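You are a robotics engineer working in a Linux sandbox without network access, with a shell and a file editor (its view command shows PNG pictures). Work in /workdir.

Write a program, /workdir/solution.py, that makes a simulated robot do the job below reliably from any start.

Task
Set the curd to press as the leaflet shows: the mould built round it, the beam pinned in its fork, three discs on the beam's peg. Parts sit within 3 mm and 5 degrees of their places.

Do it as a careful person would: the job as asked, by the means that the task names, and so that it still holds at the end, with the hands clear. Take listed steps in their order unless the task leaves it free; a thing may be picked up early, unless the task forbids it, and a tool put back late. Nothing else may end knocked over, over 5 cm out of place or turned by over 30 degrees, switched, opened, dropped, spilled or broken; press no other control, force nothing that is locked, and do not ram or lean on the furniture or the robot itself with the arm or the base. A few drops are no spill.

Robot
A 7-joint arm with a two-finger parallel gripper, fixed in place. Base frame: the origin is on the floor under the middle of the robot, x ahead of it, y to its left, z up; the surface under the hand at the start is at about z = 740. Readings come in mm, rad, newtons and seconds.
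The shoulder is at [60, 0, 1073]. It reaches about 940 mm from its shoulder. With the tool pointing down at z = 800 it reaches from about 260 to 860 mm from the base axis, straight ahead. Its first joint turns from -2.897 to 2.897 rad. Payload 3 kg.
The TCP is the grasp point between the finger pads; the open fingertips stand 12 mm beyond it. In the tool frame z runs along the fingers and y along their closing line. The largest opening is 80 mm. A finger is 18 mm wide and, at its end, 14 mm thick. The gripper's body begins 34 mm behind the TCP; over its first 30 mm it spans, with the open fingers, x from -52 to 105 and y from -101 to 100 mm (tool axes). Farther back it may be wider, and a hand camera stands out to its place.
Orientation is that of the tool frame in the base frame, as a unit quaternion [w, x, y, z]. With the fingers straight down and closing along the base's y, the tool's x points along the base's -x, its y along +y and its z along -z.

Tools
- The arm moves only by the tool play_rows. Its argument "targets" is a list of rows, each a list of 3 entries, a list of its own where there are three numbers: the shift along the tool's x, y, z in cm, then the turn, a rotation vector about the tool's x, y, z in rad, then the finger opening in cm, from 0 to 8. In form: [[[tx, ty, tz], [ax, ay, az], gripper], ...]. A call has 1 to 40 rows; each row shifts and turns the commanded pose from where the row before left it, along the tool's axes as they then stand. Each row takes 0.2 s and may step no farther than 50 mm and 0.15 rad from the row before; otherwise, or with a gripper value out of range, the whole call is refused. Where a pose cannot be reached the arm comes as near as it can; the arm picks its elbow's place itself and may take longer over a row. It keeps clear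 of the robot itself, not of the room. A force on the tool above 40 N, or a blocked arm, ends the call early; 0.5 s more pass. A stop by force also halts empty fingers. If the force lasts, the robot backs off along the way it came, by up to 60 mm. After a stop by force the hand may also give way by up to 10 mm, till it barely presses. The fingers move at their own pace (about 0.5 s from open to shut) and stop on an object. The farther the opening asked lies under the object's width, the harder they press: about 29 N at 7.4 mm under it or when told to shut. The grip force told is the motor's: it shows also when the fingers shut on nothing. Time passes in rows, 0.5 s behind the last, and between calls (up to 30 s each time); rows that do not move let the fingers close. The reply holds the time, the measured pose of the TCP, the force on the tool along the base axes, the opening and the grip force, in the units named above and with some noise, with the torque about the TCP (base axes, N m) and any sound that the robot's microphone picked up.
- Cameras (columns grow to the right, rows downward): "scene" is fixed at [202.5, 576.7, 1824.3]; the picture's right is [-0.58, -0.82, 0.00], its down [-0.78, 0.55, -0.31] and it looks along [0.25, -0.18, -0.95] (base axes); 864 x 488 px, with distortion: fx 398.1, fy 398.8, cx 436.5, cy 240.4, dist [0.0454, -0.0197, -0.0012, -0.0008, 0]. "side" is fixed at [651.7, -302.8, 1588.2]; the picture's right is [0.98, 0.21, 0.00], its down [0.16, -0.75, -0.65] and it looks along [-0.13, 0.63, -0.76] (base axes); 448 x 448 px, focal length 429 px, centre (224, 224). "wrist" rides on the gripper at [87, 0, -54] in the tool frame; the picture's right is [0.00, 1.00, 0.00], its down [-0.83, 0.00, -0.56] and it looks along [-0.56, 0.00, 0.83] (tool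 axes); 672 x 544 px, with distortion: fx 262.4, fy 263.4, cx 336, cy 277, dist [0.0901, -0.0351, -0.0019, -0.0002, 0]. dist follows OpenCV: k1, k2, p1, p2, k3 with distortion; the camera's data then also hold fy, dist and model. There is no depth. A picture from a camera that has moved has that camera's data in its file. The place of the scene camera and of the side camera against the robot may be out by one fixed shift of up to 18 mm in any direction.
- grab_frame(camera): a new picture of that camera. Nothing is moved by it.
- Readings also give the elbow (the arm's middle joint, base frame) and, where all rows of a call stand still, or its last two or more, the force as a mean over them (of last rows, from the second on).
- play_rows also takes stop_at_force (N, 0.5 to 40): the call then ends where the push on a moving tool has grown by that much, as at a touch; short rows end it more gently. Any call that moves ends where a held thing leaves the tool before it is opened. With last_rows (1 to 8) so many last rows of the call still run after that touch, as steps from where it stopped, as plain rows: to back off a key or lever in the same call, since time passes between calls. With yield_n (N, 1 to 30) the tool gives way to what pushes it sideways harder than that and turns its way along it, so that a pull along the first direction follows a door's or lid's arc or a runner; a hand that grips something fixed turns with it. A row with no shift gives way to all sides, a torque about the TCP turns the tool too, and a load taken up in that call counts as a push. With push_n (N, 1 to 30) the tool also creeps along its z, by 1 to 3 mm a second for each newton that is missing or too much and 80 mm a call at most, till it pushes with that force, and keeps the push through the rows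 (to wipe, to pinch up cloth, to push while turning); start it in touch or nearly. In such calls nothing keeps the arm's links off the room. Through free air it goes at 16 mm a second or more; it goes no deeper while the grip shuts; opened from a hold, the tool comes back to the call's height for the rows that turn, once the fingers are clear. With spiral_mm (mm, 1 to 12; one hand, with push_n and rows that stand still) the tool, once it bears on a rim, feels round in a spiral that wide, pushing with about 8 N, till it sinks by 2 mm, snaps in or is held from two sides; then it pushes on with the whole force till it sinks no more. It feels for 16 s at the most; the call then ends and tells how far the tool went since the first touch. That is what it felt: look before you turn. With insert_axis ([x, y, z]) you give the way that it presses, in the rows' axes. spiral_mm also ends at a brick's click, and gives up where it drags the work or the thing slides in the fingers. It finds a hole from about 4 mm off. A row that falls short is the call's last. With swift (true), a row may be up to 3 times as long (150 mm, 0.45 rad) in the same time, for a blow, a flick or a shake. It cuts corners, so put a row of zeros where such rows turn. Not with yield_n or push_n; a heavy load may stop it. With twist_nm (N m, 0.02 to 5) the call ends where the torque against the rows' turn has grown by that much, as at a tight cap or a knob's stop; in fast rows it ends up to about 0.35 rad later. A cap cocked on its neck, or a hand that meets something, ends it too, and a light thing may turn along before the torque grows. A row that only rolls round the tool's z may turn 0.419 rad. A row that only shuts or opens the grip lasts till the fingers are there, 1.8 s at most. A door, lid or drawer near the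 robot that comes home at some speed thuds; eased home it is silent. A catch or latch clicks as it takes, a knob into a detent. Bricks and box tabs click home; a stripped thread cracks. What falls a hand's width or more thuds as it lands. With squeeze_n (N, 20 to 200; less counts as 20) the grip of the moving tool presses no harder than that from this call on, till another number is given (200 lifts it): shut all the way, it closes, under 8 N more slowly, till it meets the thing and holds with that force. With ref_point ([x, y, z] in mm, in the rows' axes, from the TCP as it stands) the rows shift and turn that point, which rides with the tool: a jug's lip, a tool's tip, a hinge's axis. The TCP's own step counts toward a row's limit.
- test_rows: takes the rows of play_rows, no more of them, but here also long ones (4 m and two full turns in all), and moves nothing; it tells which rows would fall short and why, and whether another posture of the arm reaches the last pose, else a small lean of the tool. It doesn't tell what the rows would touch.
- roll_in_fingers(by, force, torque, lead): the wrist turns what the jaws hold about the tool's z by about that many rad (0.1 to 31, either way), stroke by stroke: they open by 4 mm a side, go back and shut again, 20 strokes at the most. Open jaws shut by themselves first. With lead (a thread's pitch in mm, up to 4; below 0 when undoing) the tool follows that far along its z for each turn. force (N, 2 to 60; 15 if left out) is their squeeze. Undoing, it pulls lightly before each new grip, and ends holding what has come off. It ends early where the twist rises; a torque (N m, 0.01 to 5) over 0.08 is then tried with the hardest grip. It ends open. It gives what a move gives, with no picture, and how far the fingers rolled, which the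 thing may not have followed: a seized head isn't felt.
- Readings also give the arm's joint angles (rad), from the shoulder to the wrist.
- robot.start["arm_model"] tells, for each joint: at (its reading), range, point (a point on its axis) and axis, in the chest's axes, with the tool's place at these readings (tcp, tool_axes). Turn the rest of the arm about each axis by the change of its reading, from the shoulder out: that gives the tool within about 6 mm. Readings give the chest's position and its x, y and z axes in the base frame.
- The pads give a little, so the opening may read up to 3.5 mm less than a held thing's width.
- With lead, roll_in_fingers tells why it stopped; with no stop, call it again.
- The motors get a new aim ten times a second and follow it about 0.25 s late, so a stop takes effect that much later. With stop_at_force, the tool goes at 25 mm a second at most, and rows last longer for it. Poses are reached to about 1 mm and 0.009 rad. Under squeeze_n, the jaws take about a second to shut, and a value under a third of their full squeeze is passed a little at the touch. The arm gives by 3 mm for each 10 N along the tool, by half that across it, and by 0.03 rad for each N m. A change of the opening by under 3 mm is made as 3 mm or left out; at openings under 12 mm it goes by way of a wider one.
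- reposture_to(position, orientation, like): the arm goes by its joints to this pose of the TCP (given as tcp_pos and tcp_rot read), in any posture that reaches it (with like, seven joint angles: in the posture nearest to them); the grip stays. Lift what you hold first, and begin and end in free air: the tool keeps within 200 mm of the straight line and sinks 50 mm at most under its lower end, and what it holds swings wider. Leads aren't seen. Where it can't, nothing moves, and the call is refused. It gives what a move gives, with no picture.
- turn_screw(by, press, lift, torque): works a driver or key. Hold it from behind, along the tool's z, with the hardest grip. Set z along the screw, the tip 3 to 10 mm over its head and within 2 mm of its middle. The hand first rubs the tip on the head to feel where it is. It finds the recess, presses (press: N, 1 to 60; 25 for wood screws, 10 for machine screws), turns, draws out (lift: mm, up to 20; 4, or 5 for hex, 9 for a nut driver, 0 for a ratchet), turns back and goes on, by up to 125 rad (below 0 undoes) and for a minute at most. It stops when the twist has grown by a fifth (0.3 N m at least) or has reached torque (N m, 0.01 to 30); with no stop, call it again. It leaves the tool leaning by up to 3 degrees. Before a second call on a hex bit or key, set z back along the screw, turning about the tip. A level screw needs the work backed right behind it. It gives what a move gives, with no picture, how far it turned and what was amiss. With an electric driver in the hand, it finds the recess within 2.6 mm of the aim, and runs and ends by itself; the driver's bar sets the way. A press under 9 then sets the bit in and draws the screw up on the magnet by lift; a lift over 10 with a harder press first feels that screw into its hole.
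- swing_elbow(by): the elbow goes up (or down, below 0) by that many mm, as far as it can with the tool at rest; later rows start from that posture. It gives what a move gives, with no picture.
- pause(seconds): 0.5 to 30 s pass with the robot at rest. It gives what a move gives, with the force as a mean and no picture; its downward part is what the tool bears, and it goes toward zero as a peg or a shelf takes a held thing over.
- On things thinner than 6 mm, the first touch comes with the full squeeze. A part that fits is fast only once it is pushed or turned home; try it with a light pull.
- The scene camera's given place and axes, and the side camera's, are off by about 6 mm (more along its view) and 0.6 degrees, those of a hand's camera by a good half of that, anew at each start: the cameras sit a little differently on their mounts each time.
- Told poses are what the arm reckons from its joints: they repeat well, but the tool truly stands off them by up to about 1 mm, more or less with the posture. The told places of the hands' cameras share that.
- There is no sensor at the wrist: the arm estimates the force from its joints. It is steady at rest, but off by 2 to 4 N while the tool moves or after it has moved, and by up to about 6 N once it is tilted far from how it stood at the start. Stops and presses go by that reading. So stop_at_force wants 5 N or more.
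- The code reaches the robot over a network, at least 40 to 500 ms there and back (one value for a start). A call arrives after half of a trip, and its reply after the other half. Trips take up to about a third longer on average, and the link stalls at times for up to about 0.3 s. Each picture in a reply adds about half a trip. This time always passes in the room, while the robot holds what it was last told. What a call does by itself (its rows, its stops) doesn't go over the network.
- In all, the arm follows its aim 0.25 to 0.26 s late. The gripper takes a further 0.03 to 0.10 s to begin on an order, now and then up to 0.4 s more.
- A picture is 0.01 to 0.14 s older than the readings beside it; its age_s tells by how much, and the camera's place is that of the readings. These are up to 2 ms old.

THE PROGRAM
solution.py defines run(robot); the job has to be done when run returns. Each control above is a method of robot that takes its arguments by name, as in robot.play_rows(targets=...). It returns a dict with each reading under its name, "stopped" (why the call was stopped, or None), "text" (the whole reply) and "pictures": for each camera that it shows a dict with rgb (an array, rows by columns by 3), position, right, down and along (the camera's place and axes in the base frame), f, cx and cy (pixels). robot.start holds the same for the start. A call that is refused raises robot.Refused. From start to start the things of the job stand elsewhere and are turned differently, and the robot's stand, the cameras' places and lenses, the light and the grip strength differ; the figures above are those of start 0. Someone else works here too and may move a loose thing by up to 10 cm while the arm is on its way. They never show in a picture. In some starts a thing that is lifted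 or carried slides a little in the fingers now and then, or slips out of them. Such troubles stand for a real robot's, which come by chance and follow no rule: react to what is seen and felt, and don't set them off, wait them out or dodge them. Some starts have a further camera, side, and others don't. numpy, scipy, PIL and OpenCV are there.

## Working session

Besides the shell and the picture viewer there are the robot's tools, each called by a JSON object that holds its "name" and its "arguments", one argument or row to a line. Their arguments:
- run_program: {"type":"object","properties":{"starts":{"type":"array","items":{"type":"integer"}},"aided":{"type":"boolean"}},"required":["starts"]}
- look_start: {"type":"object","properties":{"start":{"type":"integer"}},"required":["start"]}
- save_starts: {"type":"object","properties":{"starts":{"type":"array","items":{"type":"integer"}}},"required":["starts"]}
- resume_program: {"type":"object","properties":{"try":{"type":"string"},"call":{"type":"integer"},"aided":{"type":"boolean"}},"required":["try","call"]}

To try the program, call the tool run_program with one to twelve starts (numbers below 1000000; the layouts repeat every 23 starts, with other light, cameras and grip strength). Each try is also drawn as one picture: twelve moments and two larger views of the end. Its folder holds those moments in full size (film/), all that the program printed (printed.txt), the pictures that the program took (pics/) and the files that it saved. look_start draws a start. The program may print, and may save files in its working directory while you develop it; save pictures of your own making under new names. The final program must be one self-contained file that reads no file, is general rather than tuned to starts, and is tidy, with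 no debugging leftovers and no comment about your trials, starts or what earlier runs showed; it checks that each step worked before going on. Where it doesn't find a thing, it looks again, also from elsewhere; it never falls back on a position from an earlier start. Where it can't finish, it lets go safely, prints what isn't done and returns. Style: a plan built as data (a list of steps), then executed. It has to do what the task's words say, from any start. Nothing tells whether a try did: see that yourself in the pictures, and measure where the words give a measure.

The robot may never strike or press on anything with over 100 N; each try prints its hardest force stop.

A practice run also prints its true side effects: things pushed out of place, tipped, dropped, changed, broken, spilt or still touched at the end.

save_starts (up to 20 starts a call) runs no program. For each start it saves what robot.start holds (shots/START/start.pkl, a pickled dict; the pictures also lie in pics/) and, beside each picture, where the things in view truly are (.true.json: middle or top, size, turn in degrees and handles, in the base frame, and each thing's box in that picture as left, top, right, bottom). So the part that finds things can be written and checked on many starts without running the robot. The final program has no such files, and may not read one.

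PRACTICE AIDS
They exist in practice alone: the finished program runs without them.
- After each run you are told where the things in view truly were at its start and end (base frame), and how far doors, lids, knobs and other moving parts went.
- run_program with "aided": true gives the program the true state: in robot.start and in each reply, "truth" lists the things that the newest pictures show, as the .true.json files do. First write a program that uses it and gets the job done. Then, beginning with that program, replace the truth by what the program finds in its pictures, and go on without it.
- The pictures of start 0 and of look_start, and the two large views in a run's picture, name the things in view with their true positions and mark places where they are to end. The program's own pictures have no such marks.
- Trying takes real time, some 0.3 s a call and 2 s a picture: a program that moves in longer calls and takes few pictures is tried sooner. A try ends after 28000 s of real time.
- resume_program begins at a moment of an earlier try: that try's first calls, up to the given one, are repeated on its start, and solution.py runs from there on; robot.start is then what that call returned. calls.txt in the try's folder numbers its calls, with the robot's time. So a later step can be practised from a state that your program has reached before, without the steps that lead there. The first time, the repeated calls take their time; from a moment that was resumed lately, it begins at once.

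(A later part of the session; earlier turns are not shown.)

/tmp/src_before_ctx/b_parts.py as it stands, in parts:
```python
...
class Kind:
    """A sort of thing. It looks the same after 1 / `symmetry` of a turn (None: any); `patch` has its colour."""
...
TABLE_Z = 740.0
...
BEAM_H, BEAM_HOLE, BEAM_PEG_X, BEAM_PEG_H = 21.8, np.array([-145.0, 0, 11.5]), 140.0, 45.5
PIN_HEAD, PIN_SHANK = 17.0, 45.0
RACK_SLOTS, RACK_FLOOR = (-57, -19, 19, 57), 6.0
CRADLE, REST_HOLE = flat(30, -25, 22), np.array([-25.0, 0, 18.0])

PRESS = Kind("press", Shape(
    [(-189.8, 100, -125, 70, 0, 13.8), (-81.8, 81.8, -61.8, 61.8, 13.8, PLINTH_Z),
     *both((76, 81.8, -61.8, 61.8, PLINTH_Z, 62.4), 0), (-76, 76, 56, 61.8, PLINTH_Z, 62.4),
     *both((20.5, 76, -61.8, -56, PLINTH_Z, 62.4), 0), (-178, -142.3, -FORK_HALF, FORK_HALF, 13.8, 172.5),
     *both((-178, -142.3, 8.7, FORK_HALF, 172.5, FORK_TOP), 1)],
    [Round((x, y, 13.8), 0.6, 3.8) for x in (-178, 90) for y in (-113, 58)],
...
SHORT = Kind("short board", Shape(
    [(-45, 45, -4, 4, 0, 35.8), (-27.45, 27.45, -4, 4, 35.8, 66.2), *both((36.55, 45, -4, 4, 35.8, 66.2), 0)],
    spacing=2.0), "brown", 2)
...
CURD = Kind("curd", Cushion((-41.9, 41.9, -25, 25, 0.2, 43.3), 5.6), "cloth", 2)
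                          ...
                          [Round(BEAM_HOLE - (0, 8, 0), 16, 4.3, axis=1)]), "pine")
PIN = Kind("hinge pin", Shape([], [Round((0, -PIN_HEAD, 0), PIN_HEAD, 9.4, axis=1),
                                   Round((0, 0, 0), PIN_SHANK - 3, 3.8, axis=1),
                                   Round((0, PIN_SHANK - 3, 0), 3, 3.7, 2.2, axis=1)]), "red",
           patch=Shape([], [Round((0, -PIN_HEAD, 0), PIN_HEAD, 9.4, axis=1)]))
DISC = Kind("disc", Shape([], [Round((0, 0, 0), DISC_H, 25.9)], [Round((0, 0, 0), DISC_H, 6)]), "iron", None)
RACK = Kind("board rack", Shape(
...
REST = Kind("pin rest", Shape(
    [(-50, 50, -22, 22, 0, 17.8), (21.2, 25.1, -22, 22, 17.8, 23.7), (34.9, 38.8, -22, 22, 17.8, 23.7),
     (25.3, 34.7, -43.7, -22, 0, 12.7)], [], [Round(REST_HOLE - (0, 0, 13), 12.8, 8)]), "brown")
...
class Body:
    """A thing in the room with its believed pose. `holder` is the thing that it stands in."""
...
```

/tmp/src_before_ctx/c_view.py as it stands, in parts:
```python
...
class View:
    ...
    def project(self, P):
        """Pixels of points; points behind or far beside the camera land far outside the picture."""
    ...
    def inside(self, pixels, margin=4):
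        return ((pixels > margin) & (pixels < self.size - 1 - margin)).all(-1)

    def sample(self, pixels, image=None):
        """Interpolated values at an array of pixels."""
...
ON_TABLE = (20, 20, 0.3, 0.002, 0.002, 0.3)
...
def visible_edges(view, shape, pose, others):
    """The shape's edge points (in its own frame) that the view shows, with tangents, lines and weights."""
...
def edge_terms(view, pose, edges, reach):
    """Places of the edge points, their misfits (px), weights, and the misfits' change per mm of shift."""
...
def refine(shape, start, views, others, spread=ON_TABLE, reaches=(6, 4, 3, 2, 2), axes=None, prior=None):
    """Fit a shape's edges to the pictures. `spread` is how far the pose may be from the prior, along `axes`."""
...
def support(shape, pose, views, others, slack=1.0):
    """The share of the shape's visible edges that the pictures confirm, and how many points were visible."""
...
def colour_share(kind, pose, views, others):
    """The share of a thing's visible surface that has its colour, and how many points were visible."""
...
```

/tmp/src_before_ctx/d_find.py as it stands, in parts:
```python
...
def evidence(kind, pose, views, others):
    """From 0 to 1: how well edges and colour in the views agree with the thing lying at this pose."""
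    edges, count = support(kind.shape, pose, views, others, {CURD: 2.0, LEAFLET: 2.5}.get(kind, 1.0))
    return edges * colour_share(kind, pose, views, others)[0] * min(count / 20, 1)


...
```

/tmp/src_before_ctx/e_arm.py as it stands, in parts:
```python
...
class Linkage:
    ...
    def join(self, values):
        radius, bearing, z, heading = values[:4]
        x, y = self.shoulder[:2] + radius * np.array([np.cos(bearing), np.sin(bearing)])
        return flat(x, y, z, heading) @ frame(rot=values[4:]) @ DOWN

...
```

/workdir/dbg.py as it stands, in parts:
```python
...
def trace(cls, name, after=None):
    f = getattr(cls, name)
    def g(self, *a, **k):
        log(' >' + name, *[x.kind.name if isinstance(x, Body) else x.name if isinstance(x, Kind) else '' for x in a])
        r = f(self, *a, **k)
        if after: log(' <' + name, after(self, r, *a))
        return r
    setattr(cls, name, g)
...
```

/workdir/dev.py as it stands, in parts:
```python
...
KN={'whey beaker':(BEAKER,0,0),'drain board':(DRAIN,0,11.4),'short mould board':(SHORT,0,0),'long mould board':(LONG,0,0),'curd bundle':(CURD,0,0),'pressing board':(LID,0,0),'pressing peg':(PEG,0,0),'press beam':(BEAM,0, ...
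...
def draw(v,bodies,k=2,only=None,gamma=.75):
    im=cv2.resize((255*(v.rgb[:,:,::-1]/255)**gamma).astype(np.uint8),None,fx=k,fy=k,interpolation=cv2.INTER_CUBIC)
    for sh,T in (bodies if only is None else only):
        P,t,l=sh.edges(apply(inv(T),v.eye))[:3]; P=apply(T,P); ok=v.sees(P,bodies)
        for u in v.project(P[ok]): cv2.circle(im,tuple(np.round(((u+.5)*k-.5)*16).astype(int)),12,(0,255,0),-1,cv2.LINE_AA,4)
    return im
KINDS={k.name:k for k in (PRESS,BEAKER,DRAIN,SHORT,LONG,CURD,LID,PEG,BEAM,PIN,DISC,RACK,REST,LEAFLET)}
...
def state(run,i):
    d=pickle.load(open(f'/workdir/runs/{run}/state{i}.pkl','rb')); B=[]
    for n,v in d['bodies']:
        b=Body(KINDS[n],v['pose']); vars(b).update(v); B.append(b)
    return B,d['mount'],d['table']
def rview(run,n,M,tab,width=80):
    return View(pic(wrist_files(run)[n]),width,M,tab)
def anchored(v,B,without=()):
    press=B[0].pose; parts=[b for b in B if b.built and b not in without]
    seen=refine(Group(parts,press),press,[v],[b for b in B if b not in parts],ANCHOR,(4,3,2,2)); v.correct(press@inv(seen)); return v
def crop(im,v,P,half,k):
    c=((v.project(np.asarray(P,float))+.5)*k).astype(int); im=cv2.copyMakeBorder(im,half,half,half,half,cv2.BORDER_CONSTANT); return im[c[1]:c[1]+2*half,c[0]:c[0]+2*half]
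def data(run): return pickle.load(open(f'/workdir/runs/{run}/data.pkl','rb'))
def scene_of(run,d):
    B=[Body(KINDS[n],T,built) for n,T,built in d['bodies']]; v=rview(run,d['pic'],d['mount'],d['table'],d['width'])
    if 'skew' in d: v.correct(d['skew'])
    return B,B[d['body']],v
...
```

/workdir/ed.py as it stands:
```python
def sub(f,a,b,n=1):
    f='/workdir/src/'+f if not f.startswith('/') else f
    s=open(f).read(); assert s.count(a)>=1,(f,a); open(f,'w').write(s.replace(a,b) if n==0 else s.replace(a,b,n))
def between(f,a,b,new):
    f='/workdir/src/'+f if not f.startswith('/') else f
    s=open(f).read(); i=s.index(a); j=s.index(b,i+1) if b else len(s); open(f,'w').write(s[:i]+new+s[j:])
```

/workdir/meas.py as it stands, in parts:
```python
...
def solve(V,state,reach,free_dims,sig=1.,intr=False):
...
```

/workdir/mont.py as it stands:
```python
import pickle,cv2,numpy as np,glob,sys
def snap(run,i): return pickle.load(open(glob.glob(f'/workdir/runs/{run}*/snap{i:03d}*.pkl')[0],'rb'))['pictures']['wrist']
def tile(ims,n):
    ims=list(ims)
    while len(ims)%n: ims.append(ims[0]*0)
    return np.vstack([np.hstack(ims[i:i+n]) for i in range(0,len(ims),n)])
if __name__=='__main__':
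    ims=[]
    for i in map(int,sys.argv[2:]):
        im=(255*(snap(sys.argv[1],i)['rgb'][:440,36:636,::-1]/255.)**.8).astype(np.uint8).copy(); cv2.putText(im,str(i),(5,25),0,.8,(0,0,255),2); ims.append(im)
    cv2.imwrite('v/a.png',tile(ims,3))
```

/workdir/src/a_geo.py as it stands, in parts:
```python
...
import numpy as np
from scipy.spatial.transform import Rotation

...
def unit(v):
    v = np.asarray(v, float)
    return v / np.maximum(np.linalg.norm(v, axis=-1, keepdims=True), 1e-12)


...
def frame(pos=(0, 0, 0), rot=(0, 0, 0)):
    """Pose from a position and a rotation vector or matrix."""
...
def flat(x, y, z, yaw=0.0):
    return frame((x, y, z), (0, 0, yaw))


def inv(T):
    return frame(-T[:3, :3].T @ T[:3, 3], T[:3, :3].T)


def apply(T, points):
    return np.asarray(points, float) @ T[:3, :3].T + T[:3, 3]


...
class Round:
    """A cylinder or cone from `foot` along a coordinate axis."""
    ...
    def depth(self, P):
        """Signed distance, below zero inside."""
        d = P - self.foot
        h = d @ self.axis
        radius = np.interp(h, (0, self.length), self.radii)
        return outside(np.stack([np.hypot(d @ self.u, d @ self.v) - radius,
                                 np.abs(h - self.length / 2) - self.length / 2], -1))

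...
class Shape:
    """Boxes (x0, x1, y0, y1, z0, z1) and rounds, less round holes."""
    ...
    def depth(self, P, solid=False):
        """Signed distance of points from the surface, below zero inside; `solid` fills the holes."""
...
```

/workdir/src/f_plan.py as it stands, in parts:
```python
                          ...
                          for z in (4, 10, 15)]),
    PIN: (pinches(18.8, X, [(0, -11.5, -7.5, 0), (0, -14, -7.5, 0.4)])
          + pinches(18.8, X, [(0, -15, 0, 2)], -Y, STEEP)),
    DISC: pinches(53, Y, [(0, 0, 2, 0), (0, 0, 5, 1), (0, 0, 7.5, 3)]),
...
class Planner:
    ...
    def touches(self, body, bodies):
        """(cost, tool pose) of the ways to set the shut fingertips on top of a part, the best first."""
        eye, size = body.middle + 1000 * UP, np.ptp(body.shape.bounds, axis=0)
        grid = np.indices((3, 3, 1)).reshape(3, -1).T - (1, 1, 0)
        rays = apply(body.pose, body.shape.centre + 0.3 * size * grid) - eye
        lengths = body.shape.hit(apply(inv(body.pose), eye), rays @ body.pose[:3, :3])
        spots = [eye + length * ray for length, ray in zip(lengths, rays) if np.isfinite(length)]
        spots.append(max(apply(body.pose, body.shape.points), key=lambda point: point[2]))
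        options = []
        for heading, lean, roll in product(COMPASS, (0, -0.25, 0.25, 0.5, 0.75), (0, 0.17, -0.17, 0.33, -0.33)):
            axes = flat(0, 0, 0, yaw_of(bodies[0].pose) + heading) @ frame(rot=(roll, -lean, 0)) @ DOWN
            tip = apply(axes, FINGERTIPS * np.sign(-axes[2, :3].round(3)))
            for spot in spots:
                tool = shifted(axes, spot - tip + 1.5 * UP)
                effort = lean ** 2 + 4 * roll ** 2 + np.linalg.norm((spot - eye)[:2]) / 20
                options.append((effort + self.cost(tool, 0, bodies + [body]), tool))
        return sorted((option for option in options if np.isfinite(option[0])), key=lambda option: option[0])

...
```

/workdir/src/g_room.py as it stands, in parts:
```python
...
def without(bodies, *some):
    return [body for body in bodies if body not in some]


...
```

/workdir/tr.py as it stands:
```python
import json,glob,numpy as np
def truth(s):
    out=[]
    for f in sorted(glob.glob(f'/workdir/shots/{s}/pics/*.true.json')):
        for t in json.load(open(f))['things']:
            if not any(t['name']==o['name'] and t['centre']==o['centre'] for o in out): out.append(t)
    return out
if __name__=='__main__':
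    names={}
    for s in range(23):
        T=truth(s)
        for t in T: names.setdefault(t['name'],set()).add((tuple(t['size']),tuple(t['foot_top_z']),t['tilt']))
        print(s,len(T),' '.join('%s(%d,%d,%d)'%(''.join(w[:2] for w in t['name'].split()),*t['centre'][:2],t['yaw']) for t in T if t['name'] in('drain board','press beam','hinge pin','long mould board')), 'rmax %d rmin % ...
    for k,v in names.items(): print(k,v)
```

View /workdir/v/a.png

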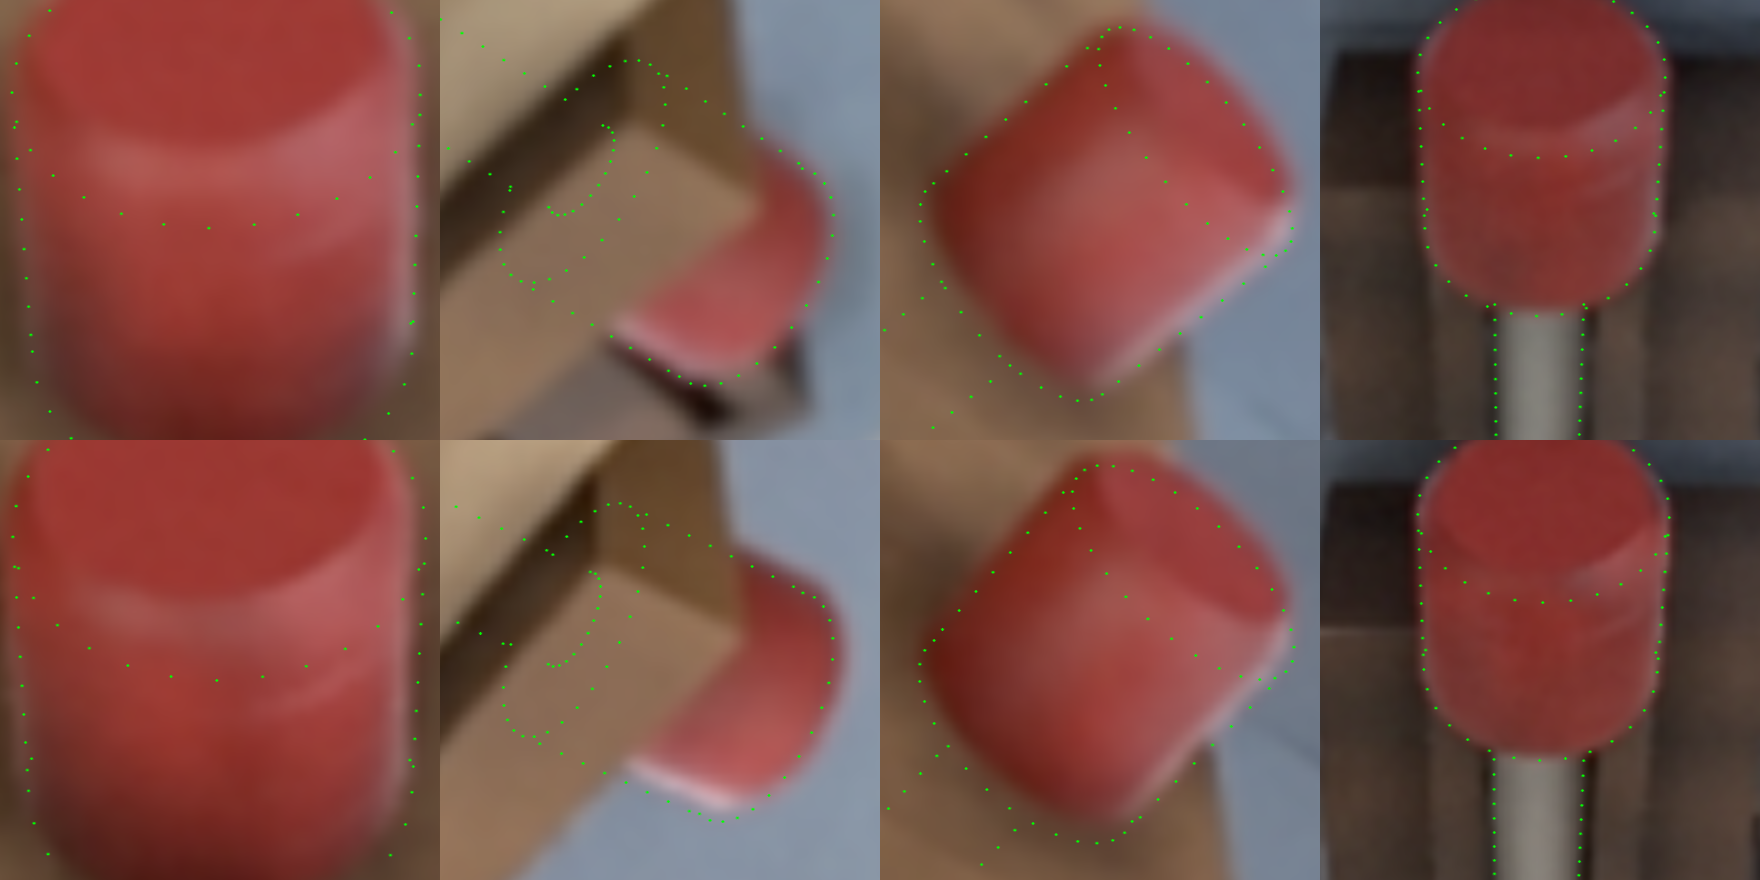

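```bash
cd /workdir && cat > /tmp/h4.py <<'EOF'
import sys; sys.path.insert(0,'/workdir')
from dev import *
from scipy.optimize import minimize
def mk(p):
    yf,rf,yc,rc,yi,tip=p
    return Shape([], [Round((0, -yf, 0), yf-yc, rf, rc, axis=1), Round((0, -yc, 0), yc-yi, rc, axis=1), Round((0, -yi, 0), tip+yi - 3, 3.8, axis=1), Round((0, tip - 3, 0), 3, 3.7, 2.2, axis=1)])
S=[]
for run in ('018_start15','018_start19','018_start20','018_start12'):
    d=[d for d in data(run) if d['what']=='hand' and d['step']==10][0]; B2,_,_=state(run,10); p=[x for x in B2 if x.kind is PIN][0]
    V=[rview(run,d['pic']-k,d['mount'],d['table'],29) for k in (1,2)]; S.append((V,p.pose,without(B2,p,*[b for b in B2 if b.kind is REST]),ON_TABLE,None))
    d=[d for d in data(run) if d['what']=='inspect' and d['step']==10][0]; B,b,v=scene_of(run,d)
    V=[anchored(rview(run,d['pic']+k,d['mount'],d['table']),B,[b]) for k in (1,2,3)]; S.append((V,d['goal'],without(B,b),(.3,1,.3,.01,.01,.01),d['goal']))
def resid(p,show=False):
    sh=mk(p); tot={}
    for V,T,O,sp,ax in S:
        T2=refine(sh,T,V,O,sp,(4,3,2,2),ax)
        if show: print((inv(T)@T2)[:3,3].round(2),np.round(support(sh,T2,V,O),2))
        for v in V:
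            e=visible_edges(v,sh,T2,O)
            if len(e[0])<4: continue
            P,m,w,slope=edge_terms(v,T2,e,3); loc=slope@T2[:3,:3]; rad_=unit(e[0]*(1,0,1))
            for l in set(e[2]):
                k=e[2]==l; J=np.c_[loc[k,1],(loc[k]*rad_[k]).sum(1)]; H,g=tot.get(min(l,1000+(l-1001)//2) if l>=1000 else l,(np.eye(2)*.5,np.zeros(2)))
                tot[min(l,1000+(l-1001)//2) if l>=1000 else l]=(H+J.T@(J*w[k,None]),g+J.T@(w[k]*m[k]))
    print({int(l):(np.linalg.solve(*x).round(2).tolist(),round(np.trace(x[0]))) for l,x in sorted(tot.items())})
resid((19.2,7.7,17,9.4,1,45),True)
EOF
./py /tmp/h4.py
```

```text
[-0.93  1.94  0.01] [  0.71 204.93]
[ 0.06  0.04 -0.13] [  0.72 151.84]
[-0.32  2.01 -0.  ] [  0.89 200.11]
[ 0.26 -0.16 -0.21] [  0.84 155.45]
[ 0.23  1.74 -0.01] [  0.78 201.35]
[ 0.01 -0.37 -0.17] [  0.86 164.18]
[-0.05  0.91  0.01] [  0.83 199.92]
[-0.01  0.14 -0.13] [  0.75 158.73]
{0: ([0.03, 0.11], 129), 3: ([-0.17, 0.15], 101), 5: ([-0.33, 0.12], 25), 7: ([0.37, -0.4], 28), 1000: ([-0.01, 0.01], 22), 1001: ([0.0, 0.14], 111), 1002: ([-0.0, -0.14], 55), 1003: ([-0.0, -0.0], 8)}
```

```bash
cd /workdir && cat > /tmp/e1.py <<'EOF'
import sys; sys.path.insert(0,'/workdir')
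from ed import *
between('b_parts.py','PIN = Kind(','DISC = Kind','''KNOB = [Round((0, -19.2, 0), 2.2, 7.8, 9.5, axis=1), Round((0, -17, 0), 15.9, 9.5, axis=1)]
PIN = Kind("hinge pin", Shape([], [*KNOB, Round((0, -1.1, 0), PIN_SHANK - 1.9, 3.7, axis=1),
                                   Round((0, PIN_SHANK - 3, 0), 3, 3.6, 2.0, axis=1)]), "red", patch=Shape([], KNOB))
''')
sub('b_parts.py','PIN_HEAD, PIN_SHANK = 17.0, 45.0','PIN_SHANK = 45.0')
sub('b_parts.py','flat(30, -25, 22)','flat(30, -23.3, 22)')
sub('f_plan.py','[(0, -11.5, -7.5, 0), (0, -14, -7.5, 0.4)]','[(0, -12.8, -7.5, 0), (0, -15, -7.5, 0.4)]')
sub('f_plan.py','[(0, -15, 0, 2)]','[(0, -17, 0, 2)]')
sub('f_plan.py','effort = lean ** 2 + 4 * roll ** 2 +','effort = lean ** 2 + 4 * roll ** 2 + bool(lean and roll) +')
EOF
./py /tmp/e1.py; cat > /tmp/r1.py <<'EOF'
import sys; sys.path.insert(0,'/workdir')
from dev import *
for run in sys.argv[1:]:
    print(run)
    for d in data(run):
        if d['what']!='inspect': continue
        B,b,v=scene_of(run,d); b.pose=d['goal']
        try: V=[anchored(rview(run,d['pic']+k,d['mount'],d['table']),B,[b]) for k in (1,2,3)]
        except IndexError: continue
        out=[]
        for o in B:
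            if (o.built and o.kind is not PRESS) or o is b:
                s,n=support(o.shape,o.pose,V,without(B,o),2. if o.kind is CURD else 1.2); out.append('%s %d/%d/%d'%(o.kind.name[:2]+o.kind.name[-2:],100*s,100*colour_share(o.kind,o.pose,V,without(B,o))[0],n))
        print(' ',d['step'],' '.join(out))
EOF
./py /tmp/r1.py 018_start12 018_start15 | cut -c1-230
```

```text
018_start12
  0 beer 77/83/467
  1 drrd 91/99/1549 beer 97/70/310
  2 shrd 79/91/524 beer 97/51/339 drrd 96/98/1455
  3 shrd 84/97/548 beer 98/52/277 drrd 97/96/1103 shrd 64/82/694
  4 beer 99/65/306 drrd 95/95/946 shrd 82/80/691 shrd 18/0/532 curd 53/92/186
  5 lord 42/98/441 beer 97/42/189 drrd 96/93/1014 shrd 79/79/553 shrd 33/1/457 curd 98/93/151
  6 lord 57/99/527 beer 96/63/356 drrd 85/97/800 shrd 89/71/428 shrd 23/0/382 curd 84/90/167 lord 91/96/429
  7 prrd 76/99/416 beer 97/49/308 drrd 78/95/787 shrd 56/58/385 shrd 31/1/369 curd 0/0/0 lord 86/98/417 lord 39/98/567
  8 preg 85/98/183 beer 93/45/338 drrd 89/97/879 shrd 63/52/372 shrd 37/2/353 curd 0/0/0 lord 86/98/404 lord 42/97/566 prrd 91/98/267
  9 beam 25/98/405 beer 96/66/254 drrd 77/90/669 shrd 45/86/263 shrd 13/5/111 curd 0/0/0 lord 70/93/172 lord 49/97/311 prrd 81/97/145 preg 87/99/39
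  10 hiin 77/97/158 beer 95/79/267 drrd 87/86/793 shrd 66/96/323 shrd 19/2/195 curd 0/0/0 lord 58/93/251 lord 49/96/427 prrd 90/97/190 preg 92/94/78 beam 90/99/427
  11 disc 68/93/356 beer 93/52/367 drrd 95/96/884 shrd 68/49/359 shrd 30/0/210 curd 0/0/0 lord 88/98/172 lord 59/98/472 prrd 89/99/212 preg 90/75/83 beam 85/98/599 hiin 98/98/74
  12 disc 41/91/369 beer 93/52/380 drrd 94/97/867 shrd 66/55/351 shrd 28/0/222 curd 0/0/0 lord 84/99/120 lord 63/95/517 prrd 86/99/178 preg 92/76/93 beam 86/99/567 hiin 84/98/72 disc 62/96/219
  13 disc 40/91/376 beer 92/52/377 drrd 95/97/841 shrd 62/53/343 shrd 35/0/213 curd 0/0/0 lord 82/98/105 lord 60/95/512 prrd 91/98/169 preg 92/75/92 beam 88/98/563 hiin 92/97/73 disc 66/95/219 disc 32/99/219
018_start15
  0 beer 69/83/461
  1 drrd 37/99/1574 beer 98/73/287
  2 shrd 86/87/609 beer 97/58/332 drrd 94/98/1516
  3 shrd 59/95/618 beer 97/54/262 drrd 93/97/1214 shrd 72/82/727
  4 curd 69/88/187 beer 96/56/291 drrd 92/93/1128 shrd 87/79/733 shrd 66/96/570
  5 lord 57/97/514 beer 95/39/194 drrd 92/92/1071 shrd 84/74/549 shrd 83/96/453 curd 98/89/170
  6 lord 87/93/503 beer 93/63/334 drrd 90/97/864 shrd 90/63/457 shrd 77/93/384 curd 98/89/175 lord 47/92/528
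  7 prrd 88/99/442 beer 94/47/302 drrd 84/94/884 shrd 86/64/423 shrd 87/93/405 curd 100/0/2 lord 93/98/487 lord 85/94/573
  8 preg 88/98/183 beer 96/43/319 drrd 94/96/958 shrd 91/54/410 shrd 90/95/396 curd 100/0/2 lord 92/96/466 lord 88/89/561 prrd 89/99/400
  9 beer 88/63/186 drrd 94/97/551 shrd 80/87/229 shrd 63/56/11 curd 0/0/0 lord 74/96/192 lord 89/93/212 prrd 83/97/174 preg 70/89/59 beam 89/99/447
  10 hiin 73/98/151 beer 85/91/220 drrd 88/92/660 shrd 74/93/315 shrd 67/86/114 curd 0/0/0 lord 90/93/260 lord 78/89/323 prrd 89/96/198 preg 79/90/82 beam 93/99/453
  11 disc 50/92/352 beer 91/53/364 drrd 91/93/854 shrd 90/41/312 shrd 91/75/221 curd 0/0/0 lord 94/89/224 lord 90/95/399 prrd 81/98/147 preg 77/70/54 beam 84/99/487 hiin 98/96/84
  12 disc 62/92/371 beer 88/54/365 drrd 92/94/879 shrd 90/53/344 shrd 90/76/226 curd 0/0/0 lord 94/94/149 lord 90/96/471 prrd 86/98/221 preg 77/67/76 beam 86/99/564 hiin 97/96/93 disc 45/98/206
  13 disc 52/92/364 beer 86/54/360 drrd 92/91/802 shrd 91/44/327 shrd 90/78/217 curd 0/0/0 lord 91/76/180 lord 91/98/481 prrd 80/93/242 preg 82/64/67 beam 83/99/540 hiin 94/96/110 disc 35/94/191 disc 37/100/191
```

```bash
cd /workdir && cat > /tmp/f1.py <<'EOF'
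import sys; sys.path.insert(0,'/workdir')
from dev import *
def drops():
    for s in (2,3,6,7,8):
        run=f'019_start{s}'
        for d in data(run):
            if d['what']=='drop': yield run,d
def load(run,d):
    B=[Body(KINDS[n],T,built) for n,T,built in d['bodies']]; b=B[d['body']]
    V=[rview(run,n,d['mount'],d['table']) for n in d['pics']]
    name=[k for k,v in KN.items() if v[0] is b.kind][0]
    T=[t for t in d['truth'] if t['name']==name and all(np.linalg.norm(o.middle-t['centre'])>6 for o in B if o is not b and o.kind is b.kind)]
    t=min(T,key=lambda t:np.linalg.norm(np.array(t['centre'])-d['point'])) if T else None
    return without(B,b),b,V,t
if __name__=='__main__':
    for i,(run,d) in enumerate(drops()):
        B,b,V,t=load(run,d); print(i,run[-2:],b.kind.name[:9],len(V),t and (np.round(t['centre']-d['point']).tolist(),t['tilt']),end=' ; ')
    print(); os.system("grep -n -A12 'slipped' runs/018_start9/log.txt | cut -c1-110 | head -30")
EOF
./py /tmp/f1.py
```

```text
193: TROUBLE it slipped out of the fingers
194- >recover
195-   #128 t327 play 3  -> [292.  397.2 970.9] F[0.6 0.  0.6] w10.1 g0 
196-   #129 t330 play 6  -> [ 291.4  397.2 1000.8] F[-0.1 -0.4  0.8] w10.1 g0 
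197-   #130 t332 play 3  -> [ 291.4  397.3 1000.7] F[ 0.  -0.3  0.7] w80.1 g0 
198- >find short board 
199-   #131 t334 play 8  -> [246.9 322.3 979.8] F[ 1.  -0.3  0.3] w80.1 g0 
200-   #132 t336 swin 0 {'by': 200} -> [247.  322.3 979.9] F[-0.1  0.2  0.6] w80.1 g0 {'out of reach, approach
201-   #133 picture 38
202-    TRUTH short mould board [299.0, 468.0, 761.0] 72.0 84
203-   #134 t341 play 18  -> [339.5 344.3 979.9] F[ 0.5  0.8 -0.1] w80.1 g0 
204-   #135 picture 39
205-   #136 t348 play 29  -> [213.3 394.2 980.7] F[0.6 0.2 0. ] w80.1 g0 
--
487:FAILED 3 ['3:it slipped out of the fingers', '3:the short board is not to be seen', '3:the short board is 
0 t2 beaker 4 ([-3.0, -7.0, 2.0], 0) ; 1 t2 pressing  4 ([-12.0, -51.0, -9.0], 90) ; 2 t2 hinge pin 4 ([20.0, 16.0, 2.0], 90) ; 3 t2 pressing  4 ([-1.0, 2.0, -5.0], 0) ; 4 t2 curd 4 ([-2.0, 0.0, 2.0], 0) ; 5 t2 short boa 4 ([-14.0, -16.0, 19.0], 0) ; 6 t2 short boa 4 ([-1.0, -26.0, 25.0], 35) ; 7 t2 long boar 4 ([-2.0, -1.0, 16.0], 0) ; 8 t2 long boar 4 ([-2.0, -1.0, 16.0], 0) ; 9 t2 beam 4 ([70.0, -70.0, 15.0], 0) ; 10 t3 beaker 4 ([1.0, -0.0, 2.0], 0) ; 11 t3 pressing  4 ([21.0, -50.0, -9.0], 90) ; 12 t3 hinge pin 4 ([37.0, 65.0, 2.0], 80) ; 13 t3 pressing  4 ([-0.0, 0.0, -5.0], 0) ; 14 t3 curd 4 ([1.0, 1.0, 2.0], 0) ; 15 t3 short boa 4 ([-17.0, 14.0, 27.0], 30) ; 16 t3 long boar 4 ([2.0, 1.0, 16.0], 0) ; 17 t3 long boar 4 ([2.0, 0.0, 16.0], 0) ; 18 t3 drain boa 4 ([-8.0, -62.0, -8.0], 0) ; 19 t3 beam 4 ([1.0, -83.0, 15.0], 0) ; 20 t6 beaker 4 ([2.0, -4.0, 2.0], 0) ; 21 t6 pressing  4 ([17.0, 52.0, -9.0], 90) ; 22 t6 hinge pin 4 ([18.0, 17.0, 2.0], 90) ; 23 t6 pressing  2 ([-0.0, -1.0, -5.0], 0) ; 24 t6 curd 4 ([0.0, -1.0, 2.0], 0) ; 25 t6 short boa 4 ([-17.0, -6.0, 19.0], 0) ; 26 t6 short boa 4 ([-18.0, -7.0, 19.0], 0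) ; 27 t6 long boar 4 ([-0.0, 0.0, 16.0], 0) ; 28 t6 long boar 4 ([-0.0, -0.0, 16.0], 0) ; 29 t6 beam 4 ([74.0, -68.0, 15.0], 0) ; 30 t7 beaker 4 ([-3.0, -3.0, 2.0], 0) ; 31 t7 pressing  4 ([32.0, 30.0, -9.0], 90) ; 32 t7 hinge pin 4 ([110.0, 72.0, -12.0], 82) ; 33 t7 pressing  4 ([2.0, -1.0, -5.0], 0) ; 34 t7 curd 4 ([0.0, 0.0, 2.0], 0) ; 35 t7 short boa 4 ([9.0, 15.0, 19.0], 0) ; 36 t7 short boa 4 ([-9.0, -16.0, 19.0], 0) ; 37 t7 long boar 4 ([-1.0, -1.0, 16.0], 0) ; 38 t7 long boar 4 ([0.0, 0.0, 16.0], 0) ; 39 t8 beaker 4 ([-8.0, -6.0, 2.0], 0) ; 40 t8 pressing  4 ([18.0, -50.0, -9.0], 90) ; 41 t8 hinge pin 4 ([52.0, 139.0, -12.0], 82) ; 42 t8 pressing  2 ([1.0, -10.0, -5.0], 0) ; 43 t8 curd 4 ([-2.0, -0.0, 2.0], 0) ; 44 t8 short boa 4 ([-16.0, -10.0, 19.0], 0) ; 45 t8 short boa 4 ([-27.0, 7.0, 25.0], 37) ; 46 t8 drain boa 4 ([53.0, 37.0, -8.0], 0) ; 47 t8 beam 4 ([59.0, -62.0, 15.0], 0) ; 
```

```bash
cd /workdir && cat >> src/d_find.py <<'EOF'


def edge_planes(view):
    """For each pixel, how far off the nearest edge is, and the normal of the plane through that edge and the eye."""
    image = cv2.GaussianBlur(np.log(view.rgb + 40), (0, 0), 0.7)
    dx, dy = (cv2.Sobel(image, -1, *order) * 500 for order in ((1, 0), (0, 1)))
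    edges = cv2.Canny(np.int16(dx), np.int16(dy), 36, 72, L2gradient=True) > 0
    xx, xy, yy = (cv2.GaussianBlur((a * b).sum(2), (0, 0), 1.2)[edges] for a, b in ((dx, dx), (dx, dy), (dy, dy)))
    angle, pixels = np.arctan2(2 * xy, xx - yy) / 2, np.argwhere(edges)[:, ::-1]
    normals = unit(np.cross(view.rays(pixels), view.rays(pixels + np.c_[-np.sin(angle), np.cos(angle)])))
    off, nearest = cv2.distanceTransformWithLabels(np.uint8(~edges), cv2.DIST_L2, 5, labelType=cv2.DIST_LABEL_PIXEL)
    return off, normals[nearest - 1]


def stray_edges(views, known, centre, reach):
    """Points and directions of the edges in space that several views agree on and no known thing accounts for."""
    planes, found = [edge_planes(view) for view in views], []
    tops = [apply(T, shape.bounds)[:, 2].max() for shape, T in known if shape.depth(apply(inv(T), [centre]))[0] < 60]
    heights = np.arange(TABLE_Z - 3, max(tops + [TABLE_Z + 20]) + 70, 1.5)
    for view, (off, _) in zip(views, planes):
        rays = view.rays(np.argwhere(off == 0)[::2, ::-1])
        P = view.eye + rays[:, None] * ((heights - view.eye[2]) / np.minimum(rays[:, 2:], -0.1))[..., None]
        P = P[(np.linalg.norm((P - centre)[..., :2], axis=2) < reach).any(1)]
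        votes, spread = np.zeros(P.shape[:2]), np.zeros(P.shape + (3,), np.float32)
        for other, (off, normals) in zip(views, planes):
            pixels = other.project(P)
            weight = np.clip(1.4 - other.sample(pixels, off), 0, 1) * other.inside(pixels)
            hit = weight > 0
            normal = normals[tuple(np.int32(pixels[hit] + 0.5).T[::-1])]
            votes += weight
            spread[hit] += weight[hit, None, None] * normal[:, None] * normal[..., None]
        likely = votes > 2.2
        votes[likely] -= 60 * np.linalg.eigvalsh(spread[likely])[:, 0]
        best = np.arange(len(P)), np.where(likely, votes, 0).argmax(1)
        values, vectors = np.linalg.eigh(spread[best])
        found.append(np.c_[P[best], vectors[..., 0]][(votes[best] > 2.2) & (values[:, 1] > 0.06)])
    found = np.vstack(found)
    found = found[np.unique(np.int32(found[:, :3] / 2.5), axis=0, return_index=True)[1]]
    clear = np.min([found[:, 2] - TABLE_Z] + [shape.depth(apply(inv(T), found[:, :3])) for shape, T in known], 0)
    found = found[(clear > 2) & (np.linalg.norm((found[:, :3] - centre)[:, :2], axis=1) < reach)]
    return found[:, :3], found[:, 3:]


def snap(shape, pose, points, directions):
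    """Pull a shape's edges onto edges in space: (number of points that then lie on them, pose)."""
    tree = cKDTree(shape.points)
    for reach in (10, 8, 6, 5, 4, 3, 3, 2.5):
        local, along = apply(inv(pose), points), directions @ pose[:3, :3]
        apart, index = tree.query(local, 12)
        apart += 100 * (np.abs((shape.tangents[index] * along[:, None]).sum(2)) < 0.93)
        close = apart.min(1) < reach
        index = index[np.arange(len(index)), apart.argmin(1)][close]
        P, tangents = shape.points[index], shape.tangents[index]
        across = np.eye(3) - tangents[:, None] * tangents[..., None]
        J = np.concatenate([across, np.cross((P - shape.centre)[:, None], across)], 2).reshape(-1, 6)
        miss = (across @ (local[close] - P)[..., None]).ravel()
        step = np.linalg.solve(J.T @ J + np.diag([0.3] * 3 + [100] * 3), J.T @ miss)
        pose = pose @ frame(shape.centre + step[:3], step[3:]) @ frame(-shape.centre)
    return len(set(index)), pose


def askew(shape, points, directions, number=12):
    """Poses, turned any way, in which a shape's edges run along the most of the edges in space."""
    P, tangents, peaks = shape.points[shape.convex], shape.tangents[shape.convex], []
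    P, tangents = P[::len(P) // 150 + 1], tangents[::len(P) // 150 + 1]
    for R in Rotation.random(5000, random_state=0).as_matrix() if len(points) > 10 else ():
        seen, own = np.nonzero(np.abs(directions @ R @ tangents.T) > 0.96)
        if len(seen):
            places = points[seen] - (P[own] - shape.centre) @ R.T
            _, first, count = np.unique(np.int32(places / 7) @ (1, 1000, 1000000), return_index=True, return_counts=True)
            peaks.append((count.max(), frame(places[first[count.argmax()]] - R @ shape.centre, R)))
    fits = [snap(shape, pose, points, directions) for _, pose in sorted(peaks, key=lambda peak: -peak[0])[:150]]
    poses = []
    for _, pose in sorted(fits, key=lambda fit: -fit[0]):
        if all(np.abs(apply(pose, shape.bounds) - apply(T, shape.bounds)).max() > 3 for T in poses):
            poses.append(pose)
    return poses[:number]
EOF
sed -i 's/^from scipy.spatial.transform import Rotation/from scipy.spatial import cKDTree\nfrom scipy.spatial.transform import Rotation/' src/a_geo.py
cat > /tmp/f2.py <<'EOF'
import sys; sys.path.insert(0,'/workdir'); sys.path.insert(0,'/tmp')
from f1 import *
LOOSE=(8,8,8,.2,.2,.2)
def case(i):
    if i==99:
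        B,M,tab=state('018_start9',3); c=np.array([299,468,761.]); b=min((b for b in B if b.kind is SHORT and not b.built),key=lambda b:np.linalg.norm(b.middle-c))
        return without(B,b),b,[rview('018_start9',n,M,tab) for n in (38,39,40)],dict(centre=c,tilt=84),np.array([291,397,760.])
    run,d=list(drops())[i]; return *load(run,d),d['point']
if __name__=='__main__':
  ims=[]
  for i in map(int,sys.argv[1:]):
    B,b,V,t,pt=case(i); t0=time.time()
    P,D=stray_edges(V,B,pt,100+b.shape.radius); t1=time.time()
    poses=askew(b.shape,P,D); t2=time.time()
    fits=sorted(((evidence(b.kind,T,V,B),k,T) for k,T in enumerate(refine(b.shape,T,V,B,LOOSE) for T in poses)),key=lambda f:-f[0])
    print(i,b.kind.name,len(P),'%.0f %.0f %.0f s'%(t1-t0,t2-t1,time.time()-t2),'true tilt',t['tilt'],' | '.join('%.2f #%d err %.1f tilt %.0f'%(s,k,np.linalg.norm(apply(T,b.shape.centre)-t['centre']),deg(np.arccos(T[2,2]))) for s,k,T in fits[:3]),flush=True)
    v=V[1]; im=draw(v,B+[(b.shape,fits[0][2])],3,[(b.shape,fits[0][2])]) if fits else draw(v,B,3,[])
    for u in v.project(P): cv2.circle(im,tuple(np.int32((u+.5)*3)),1,(0,0,255),-1)
    ims.append(crop(im,v,t['centre'],220,3))
  cv2.imwrite('v/a.png',tile(ims,4))
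EOF
rm -f v/a.png; ./py /tmp/f2.py 99 6 15 45 5 7 1 12
```

```text
99 short board 2837 1 15 1 s true tilt 84 0.62 #3 err 4.3 tilt 84 | 0.58 #11 err 9.7 tilt 85 | 0.57 #9 err 9.5 tilt 84
6 short board 6973 2 40 1 s true tilt 35 0.88 #2 err 2.2 tilt 35 | 0.88 #0 err 2.4 tilt 35 | 0.65 #11 err 2.5 tilt 145
15 short board 7106 3 39 1 s true tilt 30 0.88 #0 err 2.0 tilt 30 | 0.71 #5 err 3.1 tilt 32 | 0.55 #6 err 4.0 tilt 24
45 short board 6435 2 35 1 s true tilt 37 0.87 #2 err 0.8 tilt 37 | 0.86 #1 err 0.8 tilt 37 | 0.86 #0 err 0.8 tilt 37
5 short board 7726 3 41 1 s true tilt 0 0.77 #1 err 2.7 tilt 1 | 0.76 #0 err 2.7 tilt 0 | 0.73 #2 err 2.8 tilt 1
7 long board 7550 2 46 1 s true tilt 0 0.61 #11 err 35.9 tilt 90 | 0.57 #7 err 51.1 tilt 90 | 0.40 #6 err 14.8 tilt 18
1 pressing peg 1062 1 4 1 s true tilt 90 0.40 #5 err 16.3 tilt 169 | 0.40 #9 err 16.3 tilt 168 | 0.40 #10 err 16.3 tilt 168
12 hinge pin 1425 1 6 1 s true tilt 80 0.00 #0 err 37.5 tilt 39 | 0.00 #1 err 37.6 tilt 87 | 0.00 #2 err 37.0 tilt 46
```

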